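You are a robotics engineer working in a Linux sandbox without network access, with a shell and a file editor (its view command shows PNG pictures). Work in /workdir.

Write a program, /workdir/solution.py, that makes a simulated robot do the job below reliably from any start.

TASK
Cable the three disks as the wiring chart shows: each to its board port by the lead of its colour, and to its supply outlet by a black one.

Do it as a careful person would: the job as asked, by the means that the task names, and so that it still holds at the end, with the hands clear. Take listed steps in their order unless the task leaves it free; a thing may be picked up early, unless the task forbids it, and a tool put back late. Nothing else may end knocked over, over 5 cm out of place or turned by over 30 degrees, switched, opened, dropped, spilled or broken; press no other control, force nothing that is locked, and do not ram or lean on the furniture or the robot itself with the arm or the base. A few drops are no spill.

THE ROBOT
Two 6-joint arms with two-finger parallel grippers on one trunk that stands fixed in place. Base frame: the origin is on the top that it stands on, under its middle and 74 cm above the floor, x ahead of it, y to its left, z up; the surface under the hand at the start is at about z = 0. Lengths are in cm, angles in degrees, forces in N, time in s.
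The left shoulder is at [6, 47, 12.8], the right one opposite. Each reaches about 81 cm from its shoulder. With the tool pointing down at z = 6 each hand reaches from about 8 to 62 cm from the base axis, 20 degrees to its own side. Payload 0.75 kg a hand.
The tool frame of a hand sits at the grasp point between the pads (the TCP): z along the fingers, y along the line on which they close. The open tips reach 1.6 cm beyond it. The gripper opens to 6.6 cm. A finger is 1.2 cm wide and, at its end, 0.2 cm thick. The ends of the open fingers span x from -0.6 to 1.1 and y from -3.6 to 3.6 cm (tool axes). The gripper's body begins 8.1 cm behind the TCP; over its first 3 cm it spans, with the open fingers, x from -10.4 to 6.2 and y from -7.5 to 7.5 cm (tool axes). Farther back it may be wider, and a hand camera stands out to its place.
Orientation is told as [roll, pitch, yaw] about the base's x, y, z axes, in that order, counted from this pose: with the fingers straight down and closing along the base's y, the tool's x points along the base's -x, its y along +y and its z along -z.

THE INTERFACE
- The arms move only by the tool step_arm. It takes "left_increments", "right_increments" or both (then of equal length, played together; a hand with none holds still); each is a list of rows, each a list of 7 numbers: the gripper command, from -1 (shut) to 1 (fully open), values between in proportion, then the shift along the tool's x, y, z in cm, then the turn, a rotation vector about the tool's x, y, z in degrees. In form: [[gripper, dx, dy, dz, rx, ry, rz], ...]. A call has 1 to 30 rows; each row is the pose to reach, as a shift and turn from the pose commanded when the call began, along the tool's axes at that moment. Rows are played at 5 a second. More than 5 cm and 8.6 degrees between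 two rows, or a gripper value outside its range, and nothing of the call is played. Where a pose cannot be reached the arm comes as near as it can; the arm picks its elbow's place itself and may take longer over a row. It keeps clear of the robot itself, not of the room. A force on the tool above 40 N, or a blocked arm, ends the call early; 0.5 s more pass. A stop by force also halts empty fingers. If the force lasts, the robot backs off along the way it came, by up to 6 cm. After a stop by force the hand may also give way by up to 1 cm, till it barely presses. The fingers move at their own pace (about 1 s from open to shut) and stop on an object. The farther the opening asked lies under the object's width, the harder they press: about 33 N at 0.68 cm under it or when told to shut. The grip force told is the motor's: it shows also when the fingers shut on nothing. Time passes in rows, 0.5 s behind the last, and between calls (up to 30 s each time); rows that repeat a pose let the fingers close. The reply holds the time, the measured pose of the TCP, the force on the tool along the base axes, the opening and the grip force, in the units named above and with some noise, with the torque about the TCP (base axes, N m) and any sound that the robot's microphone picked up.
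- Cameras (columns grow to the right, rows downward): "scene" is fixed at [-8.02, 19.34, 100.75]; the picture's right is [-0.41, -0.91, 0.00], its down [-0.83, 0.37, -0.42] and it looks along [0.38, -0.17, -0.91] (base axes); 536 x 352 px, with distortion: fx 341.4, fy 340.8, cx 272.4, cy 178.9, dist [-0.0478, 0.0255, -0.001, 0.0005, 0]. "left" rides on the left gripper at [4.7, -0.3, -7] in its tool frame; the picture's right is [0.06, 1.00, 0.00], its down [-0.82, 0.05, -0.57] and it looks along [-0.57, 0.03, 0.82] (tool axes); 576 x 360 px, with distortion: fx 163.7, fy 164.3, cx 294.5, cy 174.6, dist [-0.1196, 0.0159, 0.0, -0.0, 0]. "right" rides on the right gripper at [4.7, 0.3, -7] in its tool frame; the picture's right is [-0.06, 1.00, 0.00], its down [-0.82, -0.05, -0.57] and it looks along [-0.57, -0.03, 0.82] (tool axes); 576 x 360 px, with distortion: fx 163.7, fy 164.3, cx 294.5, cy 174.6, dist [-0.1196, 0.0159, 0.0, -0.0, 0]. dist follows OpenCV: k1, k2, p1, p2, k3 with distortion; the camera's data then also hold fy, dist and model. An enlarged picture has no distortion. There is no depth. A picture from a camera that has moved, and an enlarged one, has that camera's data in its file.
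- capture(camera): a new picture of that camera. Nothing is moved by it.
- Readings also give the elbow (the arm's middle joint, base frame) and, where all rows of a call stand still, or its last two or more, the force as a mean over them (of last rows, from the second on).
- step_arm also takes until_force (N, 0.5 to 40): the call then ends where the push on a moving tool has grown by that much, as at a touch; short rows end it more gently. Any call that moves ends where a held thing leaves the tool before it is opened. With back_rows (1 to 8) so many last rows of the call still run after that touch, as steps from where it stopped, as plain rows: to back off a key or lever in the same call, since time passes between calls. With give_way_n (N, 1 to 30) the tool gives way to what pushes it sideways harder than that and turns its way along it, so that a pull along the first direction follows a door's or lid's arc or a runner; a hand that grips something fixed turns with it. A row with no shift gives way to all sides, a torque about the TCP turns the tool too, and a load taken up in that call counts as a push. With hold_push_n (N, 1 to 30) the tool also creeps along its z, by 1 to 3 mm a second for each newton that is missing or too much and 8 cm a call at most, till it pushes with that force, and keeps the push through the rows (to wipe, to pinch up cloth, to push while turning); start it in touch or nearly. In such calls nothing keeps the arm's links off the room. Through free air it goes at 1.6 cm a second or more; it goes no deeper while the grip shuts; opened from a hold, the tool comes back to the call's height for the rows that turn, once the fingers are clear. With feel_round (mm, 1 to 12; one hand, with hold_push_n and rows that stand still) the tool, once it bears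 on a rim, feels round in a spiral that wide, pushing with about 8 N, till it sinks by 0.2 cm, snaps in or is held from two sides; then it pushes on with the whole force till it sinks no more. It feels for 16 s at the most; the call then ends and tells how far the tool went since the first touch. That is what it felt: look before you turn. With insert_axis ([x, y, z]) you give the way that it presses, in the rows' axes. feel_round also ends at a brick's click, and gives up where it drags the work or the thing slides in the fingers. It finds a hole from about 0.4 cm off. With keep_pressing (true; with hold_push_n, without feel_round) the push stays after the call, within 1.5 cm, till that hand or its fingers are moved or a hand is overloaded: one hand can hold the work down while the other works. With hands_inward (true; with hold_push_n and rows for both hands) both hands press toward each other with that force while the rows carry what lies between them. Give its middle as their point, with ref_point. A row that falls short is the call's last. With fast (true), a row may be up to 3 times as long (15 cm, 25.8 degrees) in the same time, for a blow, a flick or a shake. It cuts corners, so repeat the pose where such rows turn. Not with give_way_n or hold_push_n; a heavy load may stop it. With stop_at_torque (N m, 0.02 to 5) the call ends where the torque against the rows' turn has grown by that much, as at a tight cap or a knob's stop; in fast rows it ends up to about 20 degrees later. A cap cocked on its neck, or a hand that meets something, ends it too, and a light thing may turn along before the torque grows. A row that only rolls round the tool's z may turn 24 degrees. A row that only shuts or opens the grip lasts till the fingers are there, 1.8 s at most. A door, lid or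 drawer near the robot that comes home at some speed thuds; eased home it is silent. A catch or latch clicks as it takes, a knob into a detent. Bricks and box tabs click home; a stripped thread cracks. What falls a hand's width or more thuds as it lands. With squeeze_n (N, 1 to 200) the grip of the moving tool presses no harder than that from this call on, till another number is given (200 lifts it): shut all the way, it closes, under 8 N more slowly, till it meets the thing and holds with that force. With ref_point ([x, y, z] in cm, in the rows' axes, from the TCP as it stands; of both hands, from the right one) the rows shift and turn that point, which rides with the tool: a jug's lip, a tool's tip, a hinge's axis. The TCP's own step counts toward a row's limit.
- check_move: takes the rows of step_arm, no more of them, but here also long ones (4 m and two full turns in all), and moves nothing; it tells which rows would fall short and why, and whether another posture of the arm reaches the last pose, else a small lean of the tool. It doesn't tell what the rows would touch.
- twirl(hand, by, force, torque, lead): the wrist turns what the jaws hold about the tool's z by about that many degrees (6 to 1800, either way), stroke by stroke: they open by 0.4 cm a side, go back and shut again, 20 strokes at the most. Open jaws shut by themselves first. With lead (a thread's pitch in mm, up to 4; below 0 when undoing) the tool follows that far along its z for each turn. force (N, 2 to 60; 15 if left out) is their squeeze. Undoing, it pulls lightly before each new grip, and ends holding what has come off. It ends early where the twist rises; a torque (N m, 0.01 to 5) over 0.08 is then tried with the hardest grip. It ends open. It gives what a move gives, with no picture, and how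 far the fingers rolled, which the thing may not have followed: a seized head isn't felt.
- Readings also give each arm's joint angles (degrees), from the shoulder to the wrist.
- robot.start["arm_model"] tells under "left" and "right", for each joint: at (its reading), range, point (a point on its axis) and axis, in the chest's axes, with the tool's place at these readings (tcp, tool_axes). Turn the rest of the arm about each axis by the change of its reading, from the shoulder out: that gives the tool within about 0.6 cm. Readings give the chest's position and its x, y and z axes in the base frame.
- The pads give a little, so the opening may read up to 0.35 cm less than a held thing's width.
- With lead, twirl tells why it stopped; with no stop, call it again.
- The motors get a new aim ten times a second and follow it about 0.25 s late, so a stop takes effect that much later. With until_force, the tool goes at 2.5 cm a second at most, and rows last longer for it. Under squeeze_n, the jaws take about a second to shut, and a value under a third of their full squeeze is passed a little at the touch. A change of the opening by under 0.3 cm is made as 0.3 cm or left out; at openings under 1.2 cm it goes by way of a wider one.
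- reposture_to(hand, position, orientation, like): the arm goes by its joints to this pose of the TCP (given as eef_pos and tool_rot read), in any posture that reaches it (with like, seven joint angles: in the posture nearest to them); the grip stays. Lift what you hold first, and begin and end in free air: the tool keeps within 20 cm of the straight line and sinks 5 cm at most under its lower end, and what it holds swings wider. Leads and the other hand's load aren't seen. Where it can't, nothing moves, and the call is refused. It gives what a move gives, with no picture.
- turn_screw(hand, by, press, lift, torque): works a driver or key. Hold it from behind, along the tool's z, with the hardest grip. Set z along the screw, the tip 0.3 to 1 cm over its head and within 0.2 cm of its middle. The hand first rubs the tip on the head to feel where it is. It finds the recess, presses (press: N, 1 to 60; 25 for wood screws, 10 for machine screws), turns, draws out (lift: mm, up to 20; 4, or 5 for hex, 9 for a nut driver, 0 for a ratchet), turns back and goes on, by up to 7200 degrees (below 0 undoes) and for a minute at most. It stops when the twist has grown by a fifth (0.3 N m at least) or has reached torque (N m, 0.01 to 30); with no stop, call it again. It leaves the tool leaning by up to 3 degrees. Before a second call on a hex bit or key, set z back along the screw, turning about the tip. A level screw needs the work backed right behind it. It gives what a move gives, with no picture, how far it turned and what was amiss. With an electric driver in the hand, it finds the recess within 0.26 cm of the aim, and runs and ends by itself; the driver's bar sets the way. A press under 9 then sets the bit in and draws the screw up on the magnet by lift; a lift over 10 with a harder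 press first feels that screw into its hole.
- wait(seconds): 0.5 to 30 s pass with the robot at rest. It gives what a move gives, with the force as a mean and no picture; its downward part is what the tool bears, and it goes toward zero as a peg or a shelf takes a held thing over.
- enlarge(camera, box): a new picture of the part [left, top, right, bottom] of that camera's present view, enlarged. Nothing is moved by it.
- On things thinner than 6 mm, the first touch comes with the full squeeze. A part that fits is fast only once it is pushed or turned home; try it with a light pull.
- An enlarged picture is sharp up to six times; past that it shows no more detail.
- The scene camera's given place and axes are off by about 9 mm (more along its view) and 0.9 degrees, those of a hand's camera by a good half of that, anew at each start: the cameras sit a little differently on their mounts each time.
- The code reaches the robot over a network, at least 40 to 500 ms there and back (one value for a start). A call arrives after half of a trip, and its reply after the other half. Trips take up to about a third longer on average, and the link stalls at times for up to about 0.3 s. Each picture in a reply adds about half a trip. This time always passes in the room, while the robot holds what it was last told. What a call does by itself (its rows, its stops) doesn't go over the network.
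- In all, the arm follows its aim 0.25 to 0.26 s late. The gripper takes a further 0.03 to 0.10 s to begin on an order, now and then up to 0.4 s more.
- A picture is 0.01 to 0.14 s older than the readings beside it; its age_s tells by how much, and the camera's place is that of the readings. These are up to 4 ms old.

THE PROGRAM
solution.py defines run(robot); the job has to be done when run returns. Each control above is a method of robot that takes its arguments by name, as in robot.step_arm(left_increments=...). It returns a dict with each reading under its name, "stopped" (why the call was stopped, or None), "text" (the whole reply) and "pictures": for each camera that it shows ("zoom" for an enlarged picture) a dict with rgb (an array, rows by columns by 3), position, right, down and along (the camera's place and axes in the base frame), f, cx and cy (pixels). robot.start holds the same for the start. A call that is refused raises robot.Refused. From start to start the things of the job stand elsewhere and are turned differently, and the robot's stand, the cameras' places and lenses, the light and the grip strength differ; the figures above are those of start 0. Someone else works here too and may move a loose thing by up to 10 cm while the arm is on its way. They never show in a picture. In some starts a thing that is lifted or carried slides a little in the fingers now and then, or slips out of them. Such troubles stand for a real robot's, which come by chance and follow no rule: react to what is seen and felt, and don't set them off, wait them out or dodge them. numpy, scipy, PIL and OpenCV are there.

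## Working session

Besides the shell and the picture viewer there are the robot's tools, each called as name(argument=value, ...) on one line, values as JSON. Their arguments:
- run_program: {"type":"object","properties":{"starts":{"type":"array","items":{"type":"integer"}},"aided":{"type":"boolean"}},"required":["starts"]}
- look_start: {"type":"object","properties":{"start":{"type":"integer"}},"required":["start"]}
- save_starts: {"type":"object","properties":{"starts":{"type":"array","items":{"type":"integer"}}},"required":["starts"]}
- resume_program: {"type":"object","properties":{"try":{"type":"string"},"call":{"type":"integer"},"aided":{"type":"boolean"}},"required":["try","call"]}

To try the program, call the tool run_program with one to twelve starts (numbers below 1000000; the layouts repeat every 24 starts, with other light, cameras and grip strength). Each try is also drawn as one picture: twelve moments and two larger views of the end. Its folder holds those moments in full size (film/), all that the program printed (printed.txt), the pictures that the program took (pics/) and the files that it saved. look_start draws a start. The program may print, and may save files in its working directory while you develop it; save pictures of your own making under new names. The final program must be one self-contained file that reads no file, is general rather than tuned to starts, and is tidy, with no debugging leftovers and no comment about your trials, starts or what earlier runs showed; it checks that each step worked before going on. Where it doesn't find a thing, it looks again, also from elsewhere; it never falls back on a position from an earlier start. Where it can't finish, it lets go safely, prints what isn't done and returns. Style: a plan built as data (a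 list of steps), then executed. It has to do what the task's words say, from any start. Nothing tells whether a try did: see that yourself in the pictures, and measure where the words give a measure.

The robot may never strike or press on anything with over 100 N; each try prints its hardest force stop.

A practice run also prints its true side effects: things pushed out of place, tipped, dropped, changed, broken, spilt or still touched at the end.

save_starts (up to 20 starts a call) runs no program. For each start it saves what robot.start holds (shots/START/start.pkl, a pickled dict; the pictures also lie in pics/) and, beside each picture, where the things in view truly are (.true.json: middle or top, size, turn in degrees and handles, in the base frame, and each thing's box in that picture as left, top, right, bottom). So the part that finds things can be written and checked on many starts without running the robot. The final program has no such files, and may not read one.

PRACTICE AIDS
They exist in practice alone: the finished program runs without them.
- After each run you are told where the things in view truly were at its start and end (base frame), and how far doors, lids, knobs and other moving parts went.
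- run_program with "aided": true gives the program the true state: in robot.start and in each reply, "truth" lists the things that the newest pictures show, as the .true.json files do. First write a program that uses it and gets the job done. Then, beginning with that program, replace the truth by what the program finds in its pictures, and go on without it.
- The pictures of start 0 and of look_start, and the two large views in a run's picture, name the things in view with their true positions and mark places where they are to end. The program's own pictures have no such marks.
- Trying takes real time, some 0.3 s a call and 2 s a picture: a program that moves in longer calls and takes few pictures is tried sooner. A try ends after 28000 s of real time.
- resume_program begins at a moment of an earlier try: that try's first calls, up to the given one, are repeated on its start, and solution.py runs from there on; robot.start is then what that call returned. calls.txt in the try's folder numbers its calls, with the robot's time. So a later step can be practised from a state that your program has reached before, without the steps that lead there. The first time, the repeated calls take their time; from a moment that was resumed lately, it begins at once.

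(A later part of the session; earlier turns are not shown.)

run_program(starts=[0,5,12,9], aided=true)

```text
start 0: the program ran to its end; ended at 1014 s after 425 calls; force stops 2, the hardest at 40 N; side effects: none; picture: runs/024_start0/film.png
truly, at the start (base frame, cm): red data lead middle [11.9, 16.0, 0.2]; red data plug middle [11.5, 6.5, 0.4], turned 102.0 degrees; red data plug middle [16.2, 7.5, 0.4], turned 102.0 degrees; black power lead middle [15.4, -26.2, 0.3]; black power plug middle [12.4, -17.1, 0.4], turned -86.0 degrees; black power plug middle [17.2, -16.8, 0.6], turned -86.0 degrees; yellow data lead middle [33.0, 27.6, 0.2]; yellow data plug middle [27.8, 19.7, 0.4], turned 71.0 degrees; yellow data plug middle [32.3, 18.1, 0.4], turned 71.0 degrees; black power lead middle [35.9, -38.6, 0.3]; black power plug middle [30.0, -31.2, 0.4], turned -66.0 degrees; black power plug middle [34.3, -29.2, 0.6], turned -66.0 degrees; blue data lead middle [42.3, 29.7, 0.2]; blue data plug middle [38.9, 21.8, 0.4], turned 96.0 degrees; blue data plug middle [43.7, 21.0, 0.4], turned 71.0 degrees; black power lead middle [43.3, -35.7, 0.3]
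truly, at the end (base frame, cm): red data lead middle [11.9, 16.0, 0.2]; red data plug middle [11.5, 6.5, 0.4], turned 141.0 degrees; red data plug middle [16.2, 7.5, 0.4], turned -161.0 degrees; black power lead middle [15.4, -26.2, 0.3]; black power plug middle [12.4, -17.1, 0.4], turned -86.0 degrees; black power plug middle [17.2, -16.8, 0.6], turned -86.0 degrees; yellow data lead middle [39.3, 7.3, 7.5]; yellow data plug middle [34.0, 2.0, 3.5], turned -4.0 degrees; yellow data plug middle [44.2, 16.1, 0.9], turned 175.0 degrees; black power lead middle [16.0, 4.4, 0.7]; black power plug middle [13.2, -5.6, 0.5], turned 58.0 degrees; black power plug middle [5.6, 2.6, 0.7], turned 50.0 degrees; blue data lead middle [42.3, 29.7, 0.2]; blue data plug middle [38.9, 21.8, 0.4], turned 96.0 degrees; blue data plug middle [43.7, 21.0, 0.4], turned 71.0 degrees; black power lead middle [-2.4, -26.3, 1.2]
3 -6.79  4.59] [ 0.12 -0.58 -0.81] -22.67
   hanging 0.0 [2.68 4.98 1.92] [-0.23  0.14 -0.96] 21.02
the black lead from the power socket of disk 2 to supply outlet 2: the hanging plug is nowhere to be seen
   hold 2.39 0.39 [ -0.44  -0.09  -0.12  -0.99 -13.48  -0.13]
check_hold: the plug isn't where the right hand should have it
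   hold 2.39 0.36 [-0.06 -0.03  0.   -0.81  0.14  0.12]
check_hold: the plug isn't where the right hand should have it
   PICK right the power socket of disk 2 84
the black lead from the power socket of disk 2 to supply outlet 2: the arm stopped: stopped in row 16 (right hand): the force on the tool passed its limit at 40 N (the readings are from after the stop); the commanded pose is now the measured one
   PICK right the power socket of disk 2 87
   close in 0.83 [-0.21 -0.15 -0.15 -2.65 -1.42  0.63]
   close in 0.85 [ 0.06  0.   -0.02  0.28 -1.2   0.09]
   close in 0.88 [ 0.01 -0.03  0.   -0.19  0.08  0.13]
   at grasp [-0.08  0.18 -0.01 -0.14  0.33 -0.04]
   hold 2.39 0.92 [ 0.35  0.2  -0.03 -0.31 11.26 -0.1 ]
   CLAMP left supply outlet 2 91
   meeting [13.27 -8.   17.  ] 50.0 [ 98.34 -14.3   81.73 127.49 -62.59  50.42]
   hanging 0.06 [ 5.11 -5.76 -4.24] [-0.1   0.43 -0.9 ] -23.24
   hanging 0.06 [ 3.51 -3.66 -4.05] [-0.49  0.23 -0.84] -21.33
   hanging 0.12 [ 4.89  2.2  -3.05] [-0.75 -0.03 -0.66] -11.5
   hanging 0.06 [ 5.47 -2.03 -5.28] [-0.42  0.44 -0.79] -18.25
   hanging 0.11 [ 5.08  3.   -2.82] [-0.56  0.24 -0.79] -18.94
the black lead from the power socket of disk 2 to supply outlet 2: the hanging plug is nowhere to be seen
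   hold 2.39 0.94 [-0.01 -0.    0.    0.07 -0.8  -0.05]
   TAKE left supply outlet 2 96
   meeting [13.27  0.   17.  ] 110.0 [ 66.8   -0.22  67.17  49.74  59.08 132.21]
   hanging 0.08 [ 2.65 -0.97 -2.26] [-0.69  0.31 -0.65] -28.84
   hanging 0.07 [ 4.42  6.1  -1.56] [ 0.02 -0.01 -1.  ] 0.73
   hanging 0.14 [ 5.21 -5.32  0.43] [-0.1  -0.68 -0.73] 11.89
   hanging 0.1 [2.79 4.24 0.46] [ 0.26 -0.34 -0.91] 18.8
   hanging 0.08 [2.72 5.56 0.16] [ 0.27 -0.36 -0.89] 16.38
   hanging 0.03 [ 5.99 -3.37  0.89] [-0.32 -0.69 -0.65] 12.11
   hanging 0.23 [ 2.73 -5.15  2.5 ] [ 0.19  0.25 -0.95] -1.87
the black lead from the power socket of disk 2 to supply outlet 2: the hanging plug is nowhere to be seen
   hold 2.39 0.85 [ 0.04  0.   -0.07  0.1  -0.13 -0.02]
withdraw: the left arm can't reach
STATES ['lying', 'lying', 'lying', 'lying', 'seated', 'seated', 'lying', 'hanging', 'lying', 'lying', 'lying', 'lying']

start 5: the program ran to its end; ended at 1164 s after 603 calls; force stops 3, the hardest at 40 N; side effects: none; picture: runs/024_start5/film.png
truly, at the start (base frame, cm): red data lead middle [-5.4, 18.4, 0.2]; red data plug middle [-2.2, 9.4, 0.4], turned 124.0 degrees; red data plug middle [1.8, 12.1, 0.4], turned 124.0 degrees; black power lead middle [-1.9, -29.0, 0.3]; black power plug middle [0.9, -19.9, 0.4], turned -121.0 degrees; yellow data lead middle [23.4, 28.5, 0.2]; yellow data plug middle [20.5, 19.8, 0.4], turned 95.0 degrees; yellow data plug middle [25.3, 19.1, 0.4], turned 81.0 degrees; black power lead middle [20.5, -39.4, 0.3]; black power plug middle [19.8, -29.9, 0.4], turned -100.0 degrees; black power plug middle [24.5, -30.8, 0.6], turned -100.0 degrees; blue data lead middle [31.5, 27.1, 0.2]; blue data plug middle [29.8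, 17.7, 0.4], turned 94.0 degrees; blue data plug middle [34.6, 18.1, 0.4], turned 94.0 degrees; black power lead middle [33.1, -36.6, 0.3]; black power plug middle [32.1, -27.2, 0.4], turned -98.0 degrees
truly, at the end (base frame, cm): red data lead middle [-5.4, 18.4, 0.2]; red data plug middle [-2.2, 9.4, 0.4], turned 124.0 degrees; red data plug middle [1.8, 12.1, 0.4], turned 124.0 degrees; black power lead middle [25.6, -12.4, 17.1]; black power plug middle [31.4, -7.1, 12.8], turned 6.0 degrees; black power plug middle [21.2, -15.6, 8.8], turned 7.0 degrees; yellow data lead middle [29.2, -2.5, 12.4]; yellow data plug middle [31.1, -3.9, 12.8], turned 4.0 degrees; yellow data plug middle [21.7, 1.6, 3.5], turned -176.0 degrees; black power lead middle [35.9, 1.0, 1.0]; black power plug middle [36.6, -8.7, 0.5], turned -76.0 degrees; black power plug middle [39.9, -6.5, 1.2], turned 158.0 degrees; blue data lead middle [24.9, -9.7, 15.7]; blue data plug middle [32.1, -14.4, 12.8], turned -175.0 degrees; blue data plug middle [22.9, -2.6, 4.1], turned -91.0 degrees; black power lead middle [33.1, -36.6, 0.3]
 -0.02 -0.32]
   err [-0.02 -0.11 -0.96 -0.09 -0.01  0.32]
   push 4 [ 0.03 -0.1  -0.81  0.47  0.24  0.1 ] [-2.2  7.3 10.2]
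   push 10 [ 0.03 -0.1  -0.81  0.22  0.12  0.15] [-1.   0.3 16. ]
   push 20 [ 0.02 -0.11 -0.81  0.19  0.01  0.25] [-3.6  3.6 26.4]
   push 31 [-0.04 -0.11 -0.76  0.41  0.02  0.2 ] [-1.9  8.  35.8]
   push 2 [-0.04 -0.13 -0.74  0.67  0.03  0.15] [0.1 2.8 1. ]
   stands out 1.0 0.85 [-0.   -0.01 -0.76  0.29  0.57  0.02]
   pull 2 [-0.05  0.01 -0.79 -0.   -0.2   0.08] [-0.4  6.5 -3. ]
   pull 10 [-0.17 -0.15 -1.3   0.09 -0.98  0.09] [ 1.5  2.4 -7.7]
the black lead from the power socket of disk 1 to supply outlet 1: the plug doesn't go into the power socket of disk 1
   hold 2.4 0.97 [ 0.7   0.07 -0.08 -0.43 14.2  -0.28]
   hold 1.47 1.0 [ 0.02  0.   -0.    0.1   0.02 -0.75]
   LET_GO left the power socket of disk 1 142
the black lead from the power socket of disk 1 to supply outlet 1: there is no free way for the arm
   hold 2.4 0.96 [ 0.01 -0.   -0.    0.13  1.1  -0.38]
   hold 1.47 1.0 [-0.01  0.    0.01 -0.12  0.2  -0.46]
   LET_GO left the power socket of disk 1 144
the black lead from the power socket of disk 1 to supply outlet 1: there is no free way for the arm
   hold 2.4 0.97 [ 0.   -0.   -0.    0.02  0.21 -0.08]
   hold 1.47 1.0 [ 0.01  0.   -0.   -0.06  0.3  -0.01]
   LET_GO left the power socket of disk 1 146
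the black lead from the power socket of disk 1 to supply outlet 1: there is no free way for the arm
   hold 2.4 0.97 [ 0.   -0.   -0.    0.03  0.05 -0.07]
   hold 1.47 1.0 [ 0.01  0.   -0.    0.03  0.46  0.02]
   LET_GO left the power socket of disk 1 148
the black lead from the power socket of disk 1 to supply outlet 1: there is no free way for the arm
   hold 2.4 0.97 [-0.   -0.    0.    0.02 -0.2  -0.01]
   hold 1.47 1.0 [ 0.01 -0.   -0.   -0.01  0.31 -0.03]
   LET_GO left the power socket of disk 1 150
the black lead from the power socket of disk 1 to supply outlet 1: there is no free way for the arm
   hold 2.4 0.97 [ 0.   -0.   -0.    0.03  0.17 -0.02]
   hold 1.47 0.98 [ 0.    0.   -0.   -0.13  0.19 -0.  ]
   LET_GO left the power socket of disk 1 152
the black lead from the power socket of disk 1 to supply outlet 1: there is no free way for the arm
   hold 2.4 0.99 [ 0.   -0.   -0.    0.02  0.07  0.03]
   hold 1.47 0.98 [0.   0.   0.   0.04 0.07 0.08]
let_go: there is no free way for the arm
STATES ['lying', 'lying', 'lying', 'loose', 'seated', 'seated', 'seated', 'seated', 'seated', 'seated', 'lying', 'lying']

start 12: the program ran to its end; ended at 363 s after 170 calls; force stops 0; side effects: none; picture: runs/024_start12/film.png
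truly, at the start (base frame, cm): red data lead middle [25.9, 27.8, 0.4]; red data plug middle [22.2, 18.8, 0.4], turned -58.0 degrees; red data plug middle [26.8, 18.6, 0.4], turned 91.0 degrees; black power lead middle [22.3, -40.2, 0.3]; black power plug middle [23.0, -30.7, 0.4], turned -109.0 degrees; black power plug middle [27.6, -32.3, 0.6], turned -109.0 degrees; yellow data lead middle [31.9, 27.8, 0.4]; yellow data plug middle [31.7, 18.7, 0.4], turned 105.0 degrees; yellow data plug middle [36.5, 19.1, 0.4], turned 143.0 degrees; black power lead middle [32.8, -36.8, 0.3]; black power plug middle [30.6, -27.6, 0.4], turned -90.0 degrees; black power plug middle [35.0, -27.6, 0.6], turned -95.0 degrees; blue data lead middle [41.1, 23.7, 0.2]; blue data plug middle [41.6, 14.2, 0.4], turned 108.0 degrees; blue data plug middle [46.2, 15.7, 0.4], turned 108.0 degrees; black power lead middle [39.8, -38.5, 0.4]
truly, at the end (base frame, cm): red data lead middle [14.7, -9.5, 0.4]; red data plug middle [18.2, -0.3, 0.4], turned -123.0 degrees; red data plug middle [20.5, -2.8, 0.4], turned -109.0 degrees; black power lead middle [22.3, -40.2, 0.3]; black power plug middle [23.0, -30.7, 0.4], turned -109.0 degrees; black power plug middle [27.6, -32.3, 0.6], turned -109.0 degrees; yellow data lead middle [39.8, 0.3, 6.0]; yellow data plug middle [46.8, 6.5, 0.5], turned -127.0 degrees; yellow data plug middle [37.3, 6.9, 2.2], turned -82.0 degrees; black power lead middle [32.8, -36.8, 0.3]; black power plug middle [30.6, -27.6, 0.4], turned -90.0 degrees; black power plug middle [35.0, -27.6, 0.6], turned -95.0 degrees; blue data lead middle [41.1, 23.7, 0.2]; blue data plug middle [41.6, 14.2, 0.4], turned 108.0 degrees; blue data plug middle [46.2, 15.7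, 0.4], turned 108.0 degrees; black power lead middle [39.8, -38.5, 0.4]
1.34 -0.41 -0.17 -0.16]
   err [-0.08  0.   -1.52 -0.02 -0.19 -0.  ]
   push 4 [-0.    0.22 -0.77 -0.04 -0.59 -0.22] [-1.9 -0.3 10.4]
   push 10 [-0.01  0.22 -0.76 -0.24 -0.59 -0.25] [ 0.2  3.5 17.4]
   push 20 [-0.07  0.2  -0.71 -0.83 -0.67  0.17] [ 2.   6.  31.3]
   push 31 [-0.    0.19 -0.43 -0.96 -0.46  0.01] [ 4.9  7.8 34.6]
   push 2 [ 0.04  0.27 -0.58 -0.89 -0.36 -0.1 ] [ -5.9 -11.7  -2.1]
   stands out 0.34 0.81 [-0.   -0.   -0.83 -0.54  0.1   0.03]
   pull 2 [ 0.17  0.06 -0.55  0.07  0.21 -0.24] [-3.3 -5.4 -5.2]
   pull 10 [-0.31  0.34 -1.46 -0.01 -1.29 -0.63] [ 0.9  3.7 -5.4]
the yellow lead from the data socket of disk 2 to board port 2: the plug doesn't go into the data socket of disk 2
   hold 1.5 0.97 [ -0.09   0.03  -0.33  -0.6  -10.44   0.4 ]
   hold 1.48 0.97 [ 0.   -0.   -0.01  0.25 -0.11  0.12]
   LET_GO right the data socket of disk 2 29
the yellow lead from the data socket of disk 2 to board port 2: there is no free way for the arm
   hold 1.5 0.96 [-0.01 -0.    0.01  0.13  0.68  0.26]
   hold 1.48 0.95 [-0.02  0.    0.01 -0.06 -0.42  0.02]
   LET_GO right the data socket of disk 2 31
the yellow lead from the data socket of disk 2 to board port 2: there is no free way for the arm
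   hold 1.5 0.93 [-0.01 -0.    0.01 -0.03  1.08  0.13]
   hold 1.48 0.97 [ 0.   -0.   -0.   -0.01 -0.07  0.03]
   LET_GO right the data socket of disk 2 33
the yellow lead from the data socket of disk 2 to board port 2: there is no free way for the arm
   hold 1.5 0.93 [-0.01 -0.    0.    0.05  0.7   0.21]
   hold 1.48 0.96 [-0.    0.    0.   -0.01  0.09 -0.01]
   LET_GO right the data socket of disk 2 35
the yellow lead from the data socket of disk 2 to board port 2: there is no free way for the arm
   hold 1.5 0.93 [ 0.02  0.   -0.01 -0.01  0.27  0.06]
   hold 1.48 0.96 [ 0.   -0.   -0.   -0.01 -0.13  0.02]
   LET_GO right the data socket of disk 2 37
the yellow lead from the data socket of disk 2 to board port 2: there is no free way for the arm
   hold 1.5 0.94 [-0.02 -0.    0.01  0.08  0.59  0.01]
   hold 1.48 0.93 [-0.    0.    0.   -0.04  0.03 -0.01]
   LET_GO right the data socket of disk 2 39
the yellow lead from the data socket of disk 2 to board port 2: there is no free way for the arm
   hold 1.5 0.94 [ 0.01 -0.   -0.    0.01  0.5  -0.1 ]
   hold 1.48 0.96 [ 0.   -0.   -0.    0.05 -0.08  0.05]
let_go: there is no free way for the arm
STATES ['lying', 'lying', 'lying', 'lying', 'lying', 'loose', 'lying', 'lying', 'lying', 'lying', 'lying', 'lying']

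start 9: the program ran to its end; ended at 347 s after 185 calls; force stops 1, the hardest at 40 N; side effects: none; picture: runs/024_start9/film.png
truly, at the start (base frame, cm): red data lead middle [11.5, 28.4, 0.2]; red data plug middle [11.8, 18.9, 0.4], turned 107.0 degrees; red data plug middle [16.4, 20.2, 0.4], turned 107.0 degrees; black power lead middle [5.4, -18.1, 0.3]; black power plug middle [5.7, -8.6, 0.4], turned -106.0 degrees; black power plug middle [10.3, -9.9, 0.6], turned -107.0 degrees; yellow data lead middle [29.2, 30.2, 0.4]; yellow data plug middle [23.5, 22.1, 0.4], turned 168.0 degrees; yellow data plug middle [28.5, 21.0, 0.4], turned 104.0 degrees; black power lead middle [25.3, -33.0, 0.3]; black power plug middle [25.8, -23.5, 0.4], turned -108.0 degrees; black power plug middle [30.4, -25.0, 0.6], turned -108.0 degrees; blue data lead middle [36.4, 31.3, 0.3]; blue data plug middle [39.8, 22.4, 0.4], turned 130.0 degrees; blue data plug middle [43.9, 25.1, 0.4], turned 171.0 degrees; black power lead middle [37.2, -33.9, 0.3]
truly, at the end (base frame, cm): red data lead middle [11.5, 28.4, 0.2]; red data plug middle [11.8, 18.9, 0.4], turned 107.0 degrees; red data plug middle [16.4, 20.2, 0.4], turned 107.0 degrees; black power lead middle [5.4, -18.1, 0.3]; black power plug middle [5.7, -8.6, 0.4], turned -106.0 degrees; black power plug middle [10.3, -9.9, 0.6], turned -107.0 degrees; yellow data lead middle [39.9, -2.5, 11.8]; yellow data plug middle [38.1, 1.8, 12.8], turned 7.0 degrees; yellow data plug middle [37.2, -7.4, 2.3], turned -175.0 degrees; black power lead middle [25.3, -33.0, 0.3]; black power plug middle [25.8, -23.5, 0.4], turned -108.0 degrees; black power plug middle [30.4, -25.0, 0.6], turned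 -108.0 degrees; blue data lead middle [30.3, 19.0, 0.2]; blue data plug middle [39.1, 19.9, 0.4], turned -161.0 degrees; blue data plug middle [39.1, 23.4, 0.4], turned -166.0 degrees; black power lead middle [37.2, -33.9, 0.3]
.11 -0.83  2.18  0.27  0.08]
   pull 2 [-0.1   0.34 -1.08  0.33 -0.21 -0.41] [-1.2  4.2 -6. ]
the yellow lead from the data socket of disk 2 to board port 2: the plug doesn't go into the data socket of disk 2
   hold 1.48 1.0 [ 0.05  0.01 -0.03 -0.27  2.1  -0.06]
   hold 1.48 0.97 [-0.    0.    0.01 -0.07  1.05  0.23]
   PLUG_IN left the data socket of disk 2 27
   hold 1.48 0.99 [-0.01 -0.   -0.    0.01 -1.74 -0.11]
   socket 0.91 [ 0.01  0.05 -0.15 -0.22 -0.11 -0.21]
   err [ 0.15  0.12 -1.66  0.37  0.17 -0.02]
   err [-0.06 -0.05 -1.6   0.44  0.17  0.06]
   push 4 [-0.2  -0.   -0.55 -0.   -0.06  0.27] [-3.7  0.  10.5]
   push 10 [-0.19  0.01 -0.38  0.19  0.03  0.19] [-2.3  3.6 14. ]
   push 20 [-0.16 -0.01 -0.02  0.31  0.21 -0.08] [-0.6 -3.6 24.4]
the arm stopped: stopped in row 8 (left hand): the force on the tool passed its limit at 40 N (the readings are from after the stop); the commanded pose is now the measured one
   push 31 [-0.17  0.   -0.03  0.12 -0.19  0.19] [ 0.1 -0.5  1.2]
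   push 2 [-0.17  0.   -0.03  0.12 -0.19  0.19] [-1.8  1.7  1. ]
   stands out 1.0 0.83 [-0.01  0.   -0.06  0.06  1.52  0.01]
   PLUG_IN right board port 2 30
the yellow lead from the data socket of disk 2 to board port 2: the right arm can't reach
   hold 1.48 0.98 [-0.03  0.    0.   -0.2  -2.87  0.06]
   PLUG_IN right board port 2 31
the yellow lead from the data socket of disk 2 to board port 2: the right arm can't reach
   hold 1.48 0.98 [ 0.01 -0.   -0.    0.15  1.41  0.09]
   PLUG_IN right board port 2 32
the yellow lead from the data socket of disk 2 to board port 2: the right arm can't reach
   hold 1.48 0.95 [ 0.02 -0.   -0.01  0.05  1.17  0.25]
   PLUG_IN right board port 2 33
the yellow lead from the data socket of disk 2 to board port 2: the right arm can't reach
   hold 1.48 0.97 [-0.03 -0.    0.   -0.01 -2.75  0.02]
   PLUG_IN right board port 2 34
the yellow lead from the data socket of disk 2 to board port 2: the right arm can't reach
   hold 1.48 0.97 [ 0.02 -0.   -0.    0.04  1.42  0.12]
   PLUG_IN right board port 2 35
the yellow lead from the data socket of disk 2 to board port 2: the right arm can't reach
   hold 1.48 0.97 [-0.02 -0.    0.   -0.05 -1.85 -0.05]
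   PLUG_IN right board port 2 36
the yellow lead from the data socket of disk 2 to board port 2: the right arm can't reach
   hold 1.48 0.97 [ 0.01 -0.   -0.    0.08  1.6   0.16]
STATES ['lying', 'lying', 'lying', 'lying', 'seated', 'loose', 'lying', 'lying', 'lying', 'lying', 'lying', 'lying']
```

```bash
cd /workdir && grep -v "close in\|hanging \|   hold" runs/024_start5/printed.txt | head -170
```

```text
   {1: ('red', 1, 1), 2: ('yellow', 2, 2), 3: ('blue', 3, 3)} [ 41.69 -16.57   0.19] [23.07 -6.46  0.07] 5.15
   [('redd', 0.62, [-2.0, 9.0]), ('redd', 0.79, [2.0, 12.0]), ('yeld', 0.78, [26.0, 19.0]), ('yeld', 0.76, [21.0, 20.0]), ('blud', 0.77, [30.0, 18.0]), ('blud', 0.76, [35.0, 18.0]), ('blat', 0.82, [6.0, -22.0]), ('blaw', 0.8, [2.0, -20.0]), ('blat', 0.87, [25.0, -31.0]), ('blaw', 0.89, [20.0, -30.0]), ('blaw', 0.85, [33.0, -27.0]), ('blat', 0.82, [37.0, -28.0])]
   PICK left the data socket of disk 2 7
   at grasp [-0.22  0.21 -0.09 -0.24  0.08 -0.32]
   TAKE right board port 2 10
   meeting [ -1.83 -12.    11.  ] -90.0 [100.52  12.31  84.52  28.23 -21.41 151.3 ]
   at grasp [-0.02 -0.03  0.06  0.19 -0.07  0.26]
   PLUG_IN left the data socket of disk 2 15
   socket 0.91 [ 0.03  0.07 -0.12 -0.23 -0.07 -0.18]
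   err [ 0.01 -0.   -1.03 -0.14  0.07  0.23]
   push 4 [ 0.03 -0.01 -0.69  0.23  0.19 -0.25] [ 0.1 -4.9  9.3]
   push 10 [ 0.01 -0.   -0.53 -0.03 -0.02  0.04] [ 0.  -4.6 14.7]
   push 20 [-0.04 -0.02 -0.08 -0.09  0.17  0.03] [ 0.1  9.  19.5]
   push 31 [-0.04 -0.01 -0.08 -0.04  0.17 -0.1 ] [  1.  -14.2  35.9]
   push 2 [-0.04 -0.03 -0.07  0.06  0.38 -0.03] [  2.1 -10.8   0.9]
   stands out 1.0 0.82 [-0.    0.    0.08 -0.15 -0.29  0.02]
   PLUG_IN right board port 2 18
   socket 0.78 [-0.08  0.04 -0.16  0.07  0.56  0.01]
   err [-0.16 -0.09 -1.42  0.12 -0.01  0.42]
   err [ 0.02 -0.01 -1.05 -0.03  0.08 -0.11]
   push 4 [ 0.07 -0.06 -0.62 -0.09 -0.   -0.06] [-0.3 -0.7 10.7]
   push 10 [ 0.07 -0.06 -0.62 -0.02 -0.   -0.29] [ 0.4  3.6 15.8]
   push 20 [ 0.05 -0.04 -0.62 -0.08 -0.2  -0.25] [-1.5 -0.3 27.7]
   push 31 [-0.05 -0.07 -0.56 -0.29 -0.21 -0.25] [ 0.8  2.5 38.5]
   push 2 [ 0.07 -0.2  -0.6  -0.13 -0.28  0.38] [  0.  -12.5  -0.3]
   stands out 0.18 0.51 [ 0.01 -0.   -0.73  0.16 -0.04 -0.  ]
   pull 2 [ 0.1  -0.26 -0.6   0.3  -0.27  0.09] [ 0.8 -6.8 -4.2]
   pull 10 [-0.13 -0.12 -1.    0.4  -0.88 -0.04] [ 0.8 -1.6 -7.1]
   socket 0.75 [-0.1   0.06 -0.16  0.06  0.61  0.01]
   err [ 0.    0.4  -1.99 -1.2  -0.1  -0.55]
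   err [ 0.09 -0.13 -1.56  0.23 -0.29  0.49]
   err [ 0.04  0.19 -1.21 -0.44  0.06 -0.44]
   err [ 0.03 -0.31 -0.86  0.4   0.23  0.51]
   err [-0.02  0.09 -0.94 -0.07 -0.11 -0.38]
   push 4 [ 0.02  0.1  -0.64  0.12  0.1  -0.46] [-0.8 -6.   8.7]
   push 10 [ 0.01  0.08 -0.64  0.   -0.1  -0.3 ] [-1.2  4.6 16.9]
   push 20 [-0.01  0.06 -0.63 -0.2  -0.1  -0.11] [-1.3 -7.3 25.7]
   push 31 [-0.12 -0.02 -0.53 -0.48 -0.11  0.11] [ 0.5 -2.5 36.3]
   push 2 [-0.17 -0.08 -0.47 -0.21  0.    0.09] [ 0.7 -9.5 -1.4]
   stands out 0.82 0.55 [-0.   -0.   -0.54 -0.76  0.71 -0.01]
   pull 2 [-0.14 -0.08 -0.58  0.47  0.11 -0.41] [ 1.2 -0.2 -6.8]
   pull 10 [-0.35  0.16 -1.6  -0.01 -1.02 -0.69] [ 0.5  6.2 -5.5]
   socket 0.76 [-0.07  0.06 -0.16  0.04  0.61 -0.01]
   err [ 0.08  0.35 -1.77 -0.86 -0.26 -0.36]
   err [-0.04  0.04 -1.63 -0.39 -0.03  0.05]
   push 4 [-0.    0.05 -0.62 -0.51 -0.11 -0.16] [-4.7  3.3 12.6]
   push 10 [-0.02  0.04 -0.62 -0.57 -0.21 -0.13] [-3.  -5.  16.6]
   push 20 [-0.03  0.02 -0.61 -0.93 -0.02  0.02] [ -1.9 -11.3  27.2]
   push 31 [-0.04 -0.07  0.09 -0.9   0.49  0.31] [ 1.6  6.  30.5]
   push 2 [-0.   -0.04  0.11 -0.77  0.59  0.25] [ 0.7 -2.8 -4.6]
   stands out 0.78 0.5 [-0.   -0.01 -0.15 -0.29  0.15 -0.01]
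   PICK right the power socket of disk 2 28
   at grasp [-0.05 -0.1  -0.03  0.14 -0.33  0.27]
   CLAMP left supply outlet 2 31
   meeting [-1.83 18.   11.  ] 130.0 [ 85.72  34.44  45.59 -90.13 -44.17 -83.06]
   at grasp [-0.02  0.06 -0.02  0.11  0.12 -0.19]
   PLUG_IN right the power socket of disk 2 36
   socket 0.86 [ 0.    0.07 -0.17 -0.01 -0.11 -0.04]
   err [ 0.19 -0.31 -0.86  0.48  0.08  0.38]
   err [-0.02  0.05 -1.26 -0.25  0.37 -0.11]
   push 4 [-0.13  0.12 -0.66 -0.43 -0.21 -0.27] [-2.  -1.4  9.7]
   push 10 [-0.14  0.11 -0.66 -0.51 -0.21 -0.23] [-2.3  2.4 13.7]
   push 20 [-0.13  0.05 -0.62 -0.82 -0.16  0.02] [-2.4 -0.1 26.7]
   push 31 [-0.16  0.02 -0.56 -1.05 -0.09  0.43] [ 0.5  3.9 37.9]
   push 2 [-0.18  0.2  -0.56 -1.05 -0.17 -0.37] [-1.  -3.  -1.6]
   stands out 0.21 0.81 [-0.    0.   -0.63 -0.01  0.2   0.  ]
   pull 2 [-0.18 -0.15 -0.87  0.    0.16  0.09] [-0.9 -4.6 -6.9]
   pull 10 [-0.44 -0.01 -1.47 -0.26 -0.65 -0.47] [-1.2  0.3 -6.5]
   socket 0.78 [ 0.02  0.05 -0.15 -0.04 -0.05 -0.05]
   err [ 0.03  0.44 -2.05 -1.17 -0.5  -0.35]
   err [ 0.03 -0.09 -1.42 -0.26 -0.05 -0.  ]
   err [ 0.01 -0.05 -1.06  0.14 -0.04 -0.05]
   push 4 [-0.05 -0.07 -0.69  0.09 -0.38 -0.01] [-1.6  1.7 11.8]
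   push 10 [-0.07 -0.08 -0.57  0.15 -0.28 -0.14] [-1.8 -6.4 13.3]
   push 20 [-0.06 -0.08 -0.13  0.07 -0.01 -0.  ] [ 2.2  6.8 27.1]
the arm stopped: stopped in row 7 (right hand): the force on the tool passed its limit at 40 N (the readings are from after the stop); the commanded pose is now the measured one
   push 31 [-0.05 -0.04 -0.1  -0.06 -0.12 -0.05] [ 1.3 -2.2 -2.4]
   push 2 [-0.04 -0.04 -0.11 -0.06 -0.02  0.15] [ 0.7 -7.6 -5. ]
   stands out 0.96 0.74 [-0.   -0.01  0.06  0.13  0.19 -0.04]
   PASS_OVER right supply outlet 2 42
   at grasp [ 0.51  0.   -0.02 -0.22  0.68 -0.07]
the black lead from the power socket of disk 2 to supply outlet 2: the right hand has missed the plug
   PASS_OVER right supply outlet 2 48
   at grasp [ 0.05  0.    0.07  0.25 -0.08  0.38]
the black lead from the power socket of disk 2 to supply outlet 2: the right hand has missed the plug
   PASS_OVER right supply outlet 2 54
   at grasp [ 0.29  0.14 -0.05  0.02  0.02  0.22]
the black lead from the power socket of disk 2 to supply outlet 2: the right hand has missed the plug
   PASS_OVER right supply outlet 2 60
   at grasp [-0.05 -0.03 -0.01  0.15 -0.36  0.07]
the black lead from the power socket of disk 2 to supply outlet 2: the right hand has missed the plug
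   PASS_OVER right supply outlet 2 66
   at grasp [-0.11 -0.06  0.11  0.38 -0.35 -0.08]
the black lead from the power socket of disk 2 to supply outlet 2: the right hand has missed the plug
   PASS_OVER right supply outlet 2 72
   at grasp [-0.02 -0.03  0.03  0.55 -0.34 -0.37]
the black lead from the power socket of disk 2 to supply outlet 2: the right hand has missed the plug
   PASS_OVER right supply outlet 2 78
   at grasp [-0.01 -0.16 -0.05  0.38 -0.57  0.05]
   PLUG_IN right supply outlet 2 82
   socket 0.79 [-0.05  0.02 -0.19  0.01  0.34 -0.01]
   err [-0.01  0.03 -1.37 -0.05 -0.01 -0.01]
   push 4 [-0.01 -0.06 -0.55  0.06 -0.07  0.05] [-4.1 -0.4 13.2]
   push 10 [-0.   -0.03 -0.47 -0.02  0.22  0.07] [-2.7  0.7 16.1]
   push 20 [-0.   -0.07 -0.05  0.03  0.4   0.35] [ 0.8  1.5 25.5]
   push 31 [-0.02 -0.06 -0.06 -0.1   0.39  0.39] [-1.4  1.1 35.1]
   push 2 [ 0.01 -0.03 -0.04 -0.17  0.38  0.31] [ 1.2  3.2 -4.7]
   stands out 1.0 0.84 [ 0.    0.   -0.13 -0.04 -0.2  -0.05]
   PICK left board port 3 86
   at grasp [ 0.04  0.06  0.04 -0.4  -0.13 -0.19]
   TAKE right the data socket of disk 3 89
   meeting [ -1.83 -12.    11.  ] -90.0 [100.35  15.35  85.75  17.55 -33.32 161.38]
   at grasp [-0.38  0.02  0.01  0.05 -0.47 -0.25]
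   PLUG_IN right the data socket of disk 3 94
   socket 0.87 [-0.02  0.05 -0.17 -0.11 -0.14 -0.19]
   err [-0.04  0.05 -1.4  -0.12 -0.19 -0.06]
   push 4 [-0.05 -0.04 -0.53  0.04 -0.22  0.33] [-1.2 -2.  12.1]
   push 10 [-0.04 -0.04 -0.28 -0.03 -0.12  0.26] [ 2.5  3.2 12.9]
   push 20 [-0.04 -0.04 -0.09 -0.14 -0.21  0.42] [ 0.5  4.3 30.8]
the arm stopped: stopped in row 6 (right hand): the force on the tool passed its limit at 40 N (the readings are from after the stop); the commanded pose is now the measured one
   push 31 [-0.02 -0.02 -0.06 -0.33 -0.21  0.39] [1.5 0.5 0.2]
   push 2 [-0.03 -0.03 -0.07 -0.27 -0.21  0.27] [1.6 1.8 6. ]
   stands out 1.0 0.8 [ 0.    0.01 -0.08  0.14 -0.11 -0.04]
   PLUG_IN left board port 3 97
   socket 0.72 [ 0.04 -0.01 -0.17 -0.05  0.53 -0.04]
   err [ 0.01  0.05 -1.44  0.33 -0.3  -0.17]
   push 4 [ 0.15  0.16 -0.58 -0.24 -0.45  0.14] [ -2.  -11.6  14.7]
   push 10 [ 0.15  0.15 -0.58 -0.17 -0.44  0.21] [-2.4 -2.7 17.6]
   push 20 [ 0.13  0.15 -0.58 -0.09 -0.54 -0.03] [-2.3 -7.9 32.6]
   push 31 [-0.08  0.13 -0.45  0.14 -0.44  0.05] [ 0.3 -7.2 38.7]
   push 2 [-0.07  0.13 -0.43  0.41 -0.23 -0.28] [0.4 6.2 0.4]
   stands out 0.71 0.56 [ 0.    0.1  -0.56  1.84 -0.05  0.07]
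   pull 2 [-0.04  0.37 -0.47 -0.67 -0.27 -0.06] [ 1.   7.8 -5.3]
   pull 10 [-0.19  0.2  -0.95 -0.44 -0.74 -0.13] [ 0.7 -5.3 -6.4]
   socket 0.73 [ 0.03 -0.01 -0.15 -0.06  0.57 -0.04]
   err [ 0.44 -0.42 -2.62  1.31  0.28  0.77]
   err [-0.05  0.2  -1.08 -0.19 -0.4  -0.16]
   err [ 0.1  -0.01 -0.89 -0.03  0.41  0.08]
   err [-0.08  0.05 -1.05 -0.2  -0.19  0.16]
   err [ 0.    0.08 -1.12  0.03  0.12 -0.43]
   push 4 [ 0.16 -0.19 -0.63  0.47  0.11  0.06] [-0.1  0.9  8.8]
   push 10 [ 0.17 -0.19 -0.63  0.42  0.11 -0.02] [-0.7 -3.  13.6]
   push 20 [ 0.16 -0.2  -0.64  0.37 -0.09  0.2 ] [-1.1  1.1 26.2]
   push 31 [ 0.16 -0.21 -0.64  0.37 -0.09  0.3 ] [-1.7 -4.5 36.5]
   push 2 [ 0.15 -0.19 -0.62  0.67 -0.08 -0.02] [ 0.8 10.8 -0.2]
   stands out 0.62 0.55 [ 0.01 -0.07 -0.56 -1.69 -0.53 -0.04]
   pull 2 [ 0.1  -0.02 -0.73 -0.14 -0.2   0.11] [-0.2  8.3 -5.2]
   pull 10 [-0.15 -0.15 -1.07  0.08 -0.89  0.24] [ 0.2  2.1 -7. ]
   socket 0.66 [ 0.04  0.01 -0.16 -0.12  0.45 -0.09]
   err [-0.15 -0.29 -1.55  0.57  0.03 -0.06]
   err [-0.03 -0.01 -1.24  0.1   0.12 -0.1 ]
   push 4 [ 0.12 -0.03 -0.76  0.62  0.51  0.14] [-0.4 -4.7  3.9]
   push 10 [ 0.15  0.01 -0.62  0.55  0.4   0.06] [ 0.8 -9.7  9.1]
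   push 20 [ 0.16  0.01 -0.63  0.36  0.3   0.33] [-0.8 -7.7 22.6]
   push 31 [ 0.15  0.01 -0.63  0.37  0.3   0.43] [  1.  -11.2  31.3]
   push 2 [ 0.14  0.1  -0.63  0.42  0.2  -0.1 ] [-0.5 -3.  -1.2]
   stands out 0.7 0.57 [ 0.    0.08 -0.6   1.5  -0.04  0.05]
   pull 2 [ 0.07  0.19 -0.75 -0.28 -0.11  0.11] [ 0.3  3.3 -6.8]
   pull 10 [-0.19 -0.15 -1.76  0.51 -0.97  0.34] [ 0.2 -1.6 -6.2]
the blue lead from the data socket of disk 3 to board port 3: the plug doesn't go into board port 3
   PLUG_IN left board port 3 107
   socket 0.69 [ 0.05 -0.02 -0.15 -0.09  0.49 -0.08]
   err [ 0.05 -0.03 -1.74  0.65  0.    0.07]
   push 4 [ 0.09  0.06 -0.64  0.62  0.48 -0.2 ] [-0.8 -1.5  7.7]
   push 10 [ 0.1   0.06 -0.64  0.44  0.37  0.08] [-0.6 -1.1 12.7]
   push 20 [ 0.06  0.04 -0.61  0.52  0.06  0.34] [ -3.  -11.4  29.9]
   push 31 [-0.04  0.04 -0.53  0.6   0.06  0.3 ] [-0.8  2.8 32.6]
   push 2 [-0.04  0.11 -0.54  0.77  0.17 -0.28] [-0.3  3.4 -1.6]
   stands out 0.57 0.56 [ 0.    0.02  0.03  0.56 -0.19  0.01]
   PICK right supply outlet 1 111
```

View /workdir/runs/024_start5/film.png

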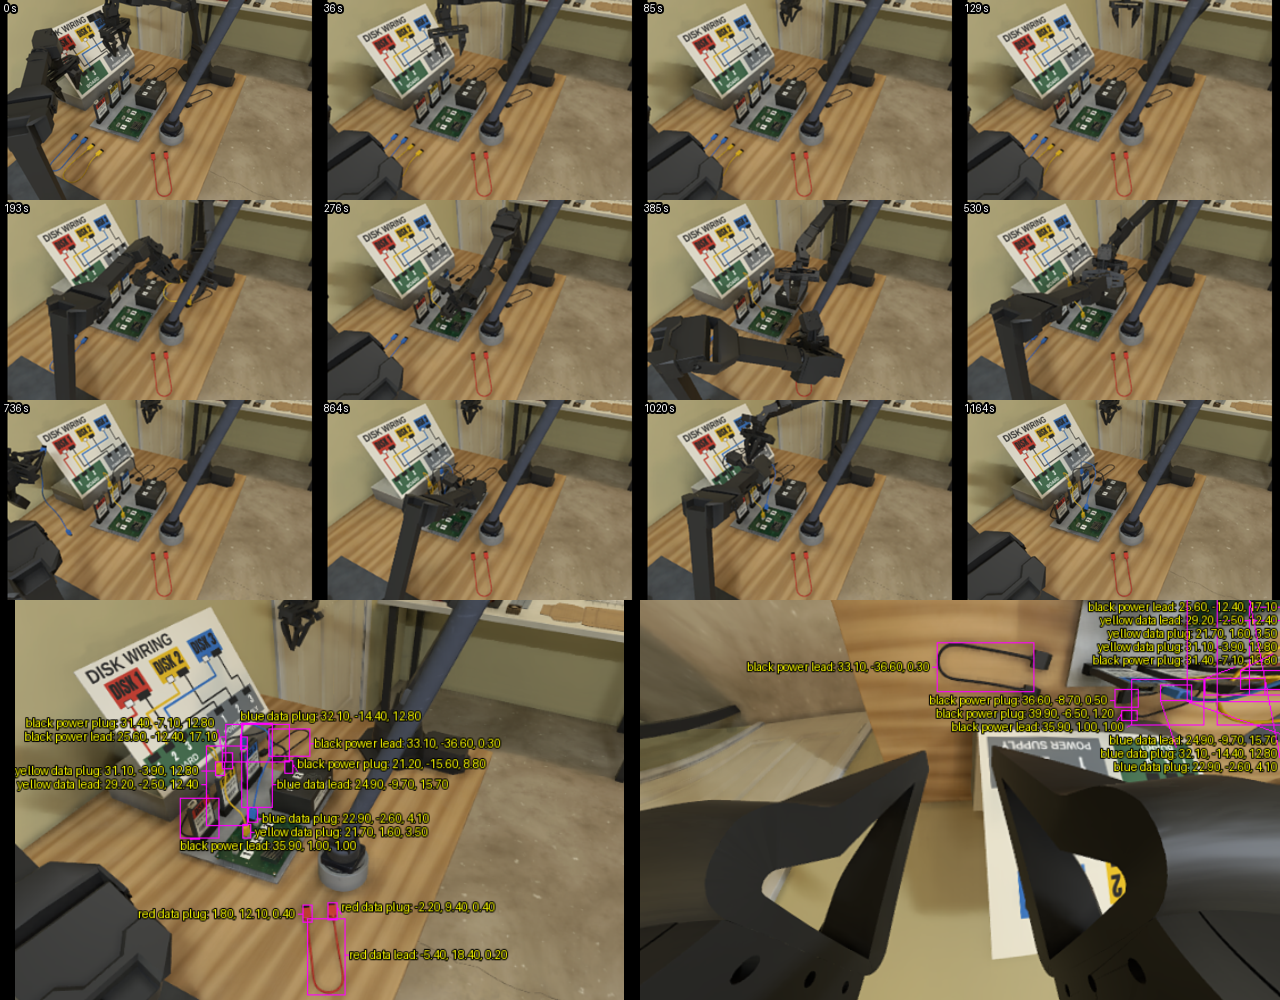

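```bash
cd /workdir && cat vw.py && python3 vw.py runs/024_start5 | tr '\n' ';' | cut -c1-3000; echo; grep -v "close in\|hanging \|   hold" runs/024_start5/printed.txt | sed -n 170,215p
```

```text
from dev import *
d=sys.argv[1]; n=int(d.split('start')[1]); o,body,pics=load_log(d,n)
def items(p):
    e=p.e; K={'data':DATA,'wide':WIDE,'thick':THICK}
    return ([(K[e['kind']],inverse(p.camera)@e['place'])] if 'kind' in e else [])+([(TRAY,inverse(p.camera)@e['tray'])] if 'tray' in e else [])
if len(sys.argv)==2: print(' | '.join(f'{i} {p.tag} {p.side[0]}' for i,p in enumerate(pics)))
else:
    ids=eval(sys.argv[2]); sc=float(sys.argv[3]) if len(sys.argv)>3 else 0.7
    mont([lab(cv2.resize(overlay(pics[i],items(pics[i]),1.0,0.7),None,fx=sc,fy=sc,interpolation=cv2.INTER_AREA),f'{i} {pics[i].tag} {pics[i].side[0]}') for i in ids],cols=int(1620//(576*sc)))
0 chart r | 1 scan l | 2 scan l | 3 scan l | 4 scan r | 5 scan r | 6 scan r | 7 pick l | 8 pick l | 9 pick l | 10 take r | 11 take r | 12 take r | 13 take r | 14 take r | 15 plug_in l | 16 plug_in l | 17 plug_in l | 18 plug_in r | 19 plug_in r | 20 plug_in r | 21 plug_in r | 22 plug_in r | 23 plug_in r | 24 plug_in r | 25 plug_in r | 26 plug_in r | 27 end r | 28 pick r | 29 pick r | 30 pick r | 31 clamp l | 32 clamp l | 33 clamp l | 34 clamp l | 35 clamp l | 36 plug_in r | 37 plug_in r | 38 plug_in r | 39 plug_in r | 40 plug_in r | 41 plug_in r | 42 pass_over l | 43 pass_over r | 44 pass_over r | 45 pass_over r | 46 pass_over r | 47 pass_over l | 48 pass_over l | 49 pass_over r | 50 pass_over r | 51 pass_over r | 52 pass_over r | 53 pass_over l | 54 pass_over l | 55 pass_over r | 56 pass_over r | 57 pass_over r | 58 pass_over r | 59 pass_over l | 60 pass_over l | 61 pass_over r | 62 pass_over r | 63 pass_over r | 64 pass_over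 r | 65 pass_over l | 66 pass_over l | 67 pass_over r | 68 pass_over r | 69 pass_over r | 70 pass_over r | 71 pass_over l | 72 pass_over l | 73 pass_over r | 74 pass_over r | 75 pass_over r | 76 pass_over r | 77 pass_over l | 78 pass_over l | 79 pass_over r | 80 pass_over r | 81 pass_over r | 82 plug_in r | 83 plug_in r | 84 plug_in r | 85 end r | 86 pick l | 87 pick l | 88 pick l | 89 take r | 90 take r | 91 take r | 92 take r | 93 take r | 94 plug_in r | 95 plug_in r | 96 plug_in r | 97 plug_in l | 98 plug_in l | 99 plug_in l | 100 plug_in l | 101 plug_in l | 102 plug_in l | 103 plug_in l | 104 plug_in l | 105 plug_in l | 106 plug_in l | 107 plug_in l | 108 plug_in l | 109 plug_in l | 110 end r | 111 pick r | 112 pick r | 113 pick r | 114 take l | 115 take l | 116 take l | 117 take l | 118 take l | 119 take l | 120 plug_in l | 121 plug_in l | 122 plug_in l | 123 plug_in l | 124 plug_in l | 125 plug_in l | 126 plug_in l | 127 plug_in l | 128 plug_in l | 129 plug_in l | 130 plug_in r | 131 plug_in l | 132 plug_in l | 133 plug_in l | 134 plug_in l | 135 plug_in l | 136 plug_in l | 137 plug_in l | 138 plug_in l | 139 plug_in l | 140 plug_in l | 141 plug_in r | 142 let_go l | 143 let_go r | 144 let_go l | 145 let_go r | 146 let_go l | 147 let_go r | 148 let_go l | 149 let_go r | 150 let_go l | 151 let_go r | 152 let_go l | 153 let_go r | 154 end r;

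   PICK right supply outlet 1 111
   at grasp [ 0.07  0.05 -0.04  0.12  0.22  0.11]
   TAKE left the power socket of disk 1 114
   meeting [-1.83 18.   11.  ] 130.0 [85.99 34.38 47.68 96.11 43.59 91.1 ]
   at grasp [ 0.15  0.04  0.03 -0.1   0.29  0.17]
   PLUG_IN left the power socket of disk 1 120
   socket 0.86 [ 0.05  0.09 -0.1  -0.17 -0.01 -0.1 ]
   err [-0.24  0.2  -0.83 -0.58  0.33 -0.43]
   err [-0.06 -0.02 -0.99 -0.48  0.03 -0.07]
   push 4 [ 0.09 -0.07 -0.75  0.14  0.27 -0.41] [ 2.3 -7.2  4.9]
   push 10 [ 0.13 -0.07 -0.61 -0.06  0.36 -0.01] [ 1.9 -6.8 11. ]
   push 20 [ 0.13 -0.07 -0.61  0.03  0.05  0.23] [  2.8 -12.5  25.3]
   push 31 [ 0.12 -0.08 -0.62  0.03  0.05  0.23] [ 1.7 -3.8 30.2]
   push 2 [ 0.11 -0.17 -0.6   0.32  0.07  0.08] [ 0.9 -9.4  0.9]
   stands out 0.76 0.74 [-0.   -0.13 -0.6  -0.5   0.11 -0.19]
   pull 2 [ 0.    0.1  -1.11 -0.33 -0.26  0.05] [ 0.1  3.  -7.2]
   socket 0.81 [ 0.08  0.09 -0.09 -0.21 -0.07 -0.14]
   err [-0.04 -0.34 -1.69  0.81 -0.3   0.2 ]
   err [-0.   -0.07 -1.29  0.34  0.18  0.1 ]
   push 4 [ 0.09  0.11 -0.64  0.26  0.36  0.07] [-1.2 -6.4  9.6]
   push 10 [ 0.08  0.11 -0.65  0.2   0.16  0.2 ] [ 0.2 -8.8 15.8]
   push 20 [ 0.07  0.1  -0.63  0.36 -0.04  0.31] [ -1.  -10.1  31.5]
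the arm stopped: stopped in row 6 (left hand): the force on the tool passed its limit at 40 N (the readings are from after the stop); the commanded pose is now the measured one
   push 31 [ 0.01  0.08 -0.59  0.51 -0.14  0.13] [ 0.6 -2.1  0.8]
   push 2 [ 0.27  0.31 -2.44  2.38 -0.16 -0.28] [  4.3 -18.3   1.7]
   stands out 0.09 0.75 [ 0.    0.01 -0.05  0.15 -0.07  0.  ]
   pull 2 [ 0.18  0.39 -2.88  2.31 -0.46 -0.41] [ 1.1  1.3 -7.3]
   socket 0.82 [ 0.06  0.08 -0.08 -0.21 -0.09 -0.15]
   err [-0.13 -0.27 -1.74  0.81 -0.28  0.38]
   err [ 0.05  0.09 -1.01 -0.32  0.19 -0.25]
   err [-0.05  0.01 -1.07 -0.22 -0.31 -0.11]
   push 4 [-0.01 -0.04 -0.63 -0.01 -0.22  0.05] [-0.4 -4.9 12.8]
   push 10 [-0.01 -0.04 -0.63 -0.   -0.32  0.14] [-0.9 -8.7 21.4]
   push 20 [-0.02 -0.05 -0.63  0.09 -0.52  0.4 ] [-0.4 -6.7 31.6]
   push 31 [-0.27 -0.04 -0.49  0.39 -0.62  0.34] [ 2.   3.7 32.9]
   push 2 [-0.21  0.06 -0.47  0.29 -0.52  0.08] [ 1.2 -0.8  2.1]
   stands out 1.0 0.74 [-0.    0.03 -0.66  0.04  0.64  0.05]
   pull 2 [ 0.    0.21 -0.62 -0.71 -0.16  0.38] [-0.4  5.8 -4.7]
   pull 10 [-0.26  0.05 -1.   -0.38 -0.94  0.35] [ 1.   0.3 -7.3]
the black lead from the power socket of disk 1 to supply outlet 1: the plug doesn't go into the power socket of disk 1
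   PLUG_IN left the power socket of disk 1 131
   socket 0.87 [ 0.08  0.1  -0.1  -0.18 -0.05 -0.13]
   err [ 0.07  0.03 -1.18 -0.02  0.29  0.38]
   push 4 [ 0.05 -0.05 -0.68 -0.08  0.08  0.36] [-2.7 -5.7 14.7]
   push 10 [ 0.04 -0.04 -0.68 -0.06 -0.13  0.45] [-3.5  3.2 16.3]
   push 20 [-0.07 -0.06 -0.63  0.08 -0.33  0.58] [-2.8  0.6 26.4]
```

```bash
cd /workdir && cat dev.py mont.py && python3 vw.py runs/024_start5 "[18,19,20,23,26,99,102,106,109]" 0.93
```

```text
import glob,pickle,json,sys,time
exec(''.join(open(f).read() for f in sorted(glob.glob('/workdir/src/[0-9][0-9]_*.py'))))
from mont import mont
np.set_printoptions(precision=2,suppress=True,linewidth=200)
def campose(c): return pose(c['position'],Rotation.from_matrix(np.array([c['right'],c['down'],c['along']]).T).as_matrix())
def readpose(o,side): return pose(o[side+'_eef_pos'],Rotation.from_euler('xyz',o[side+'_tool_rot'],degrees=True).as_matrix()@np.diag([-1.,1,-1]))
def loadpic(f):
    c=json.load(open(f[:-4]+'.json')); c['rgb']=cv2.imread(f)[...,::-1].copy(); return Picture(c,campose(c))
def overlay(pic,items,k=1.0,gamma=0.6):
    im=cv2.resize(((pic.rgb[...,::-1]/255.)**gamma*255).astype(np.uint8),None,fx=k,fy=k,interpolation=cv2.INTER_CUBIC)
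    for j,(shape,place) in enumerate(items):
        for u,v in ((shape.marks(pic,place,3)[1]+0.5)*k-0.5).round().astype(int): im[v,u]=[(255,0,255),(255,255,0),(0,255,0)][j%3]
    return im
class FakeRobot:
    def __init__(s,n): s.start=pickle.load(open(f'/workdir/shots/{n%24}/start.pkl','rb'))
def load_survey(d,n):
    o=pickle.load(open(d+'/survey.pkl','rb')); body=Body(FakeRobot(n)); body.room.tray=o['tray']; pics=[]
    for a in body.arms:
        m=o['arms'][a.side]; a.offsets,a.bend,a.mount,a.given_mount=m['offsets'],m['bend'],m['mount'],m['given']
    for e in o['log']:
        a=getattr(body,e['side']); p=Picture(e['data'],a.truly(e['reading'],e['joints'])@a.mount); p.tag=e['tag']; p.side=e['side']; p.e=e
        p.covered=np.unpackbits(e['covered'])[:p.covered.size].reshape(p.covered.shape); pics.append(p)
    return o,body,pics
def covshow(im,p):
    k=im.shape[0]/p.covered.shape[0]; c,_=cv2.findContours(p.covered.copy(),cv2.RETR_LIST,cv2.CHAIN_APPROX_SIMPLE); cv2.drawContours(im,[(x*k).astype(np.int32) for x in c],-1,(255,255,0),1); return im
def load_log(d,n,name='log.pkl'):
    o=pickle.load(open(d+'/'+name,'rb')); body=Body(FakeRobot(n)); body.room.tray=o['tray']; pics=[]
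    for a in body.arms:
        m=o['arms'][a.side]; a.offsets,a.bend,a.mount,a.given_mount=m['offsets'],m['bend'],m['mount'],m['given']
    for e in o['log']:
        p=Picture(e['data'],e['camera']); p.tag=e['tag']; p.side=e['side']; p.e=e
        p.covered=np.unpackbits(e['covered'])[:p.covered.size].reshape(p.covered.shape); pics.append(p)
    return o,body,pics
def lab(im,t): cv2.putText(im,str(t),(3,14),0,0.5,(255,0,255),1); return im
import sys,cv2,numpy as np
def mont(files,out='v/a.png',cols=3,scale=1.0,label=True):
    ims=[cv2.imread(f) if isinstance(f,str) else f for f in files]
    ims=[cv2.resize(i,None,fx=scale,fy=scale,interpolation=cv2.INTER_CUBIC if scale>1 else cv2.INTER_AREA) for i in ims]
    H=max(i.shape[0] for i in ims); W=max(i.shape[1] for i in ims)
    rows=(len(ims)+cols-1)//cols
    M=np.zeros((rows*H,cols*W,3),np.uint8)
    for k,i in enumerate(ims):
        M[k//cols*H:k//cols*H+i.shape[0],k%cols*W:k%cols*W+i.shape[1]]=i
        if label and isinstance(files[k],str): cv2.putText(M,files[k].split('/')[-1][:-4],(k%cols*W+3,k//cols*H+14),0,0.45,(255,0,255),1)
    cv2.imwrite(out,M)
if __name__=='__main__':
    mont(sys.argv[3:],cols=int(sys.argv[1]),scale=float(sys.argv[2]))
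```

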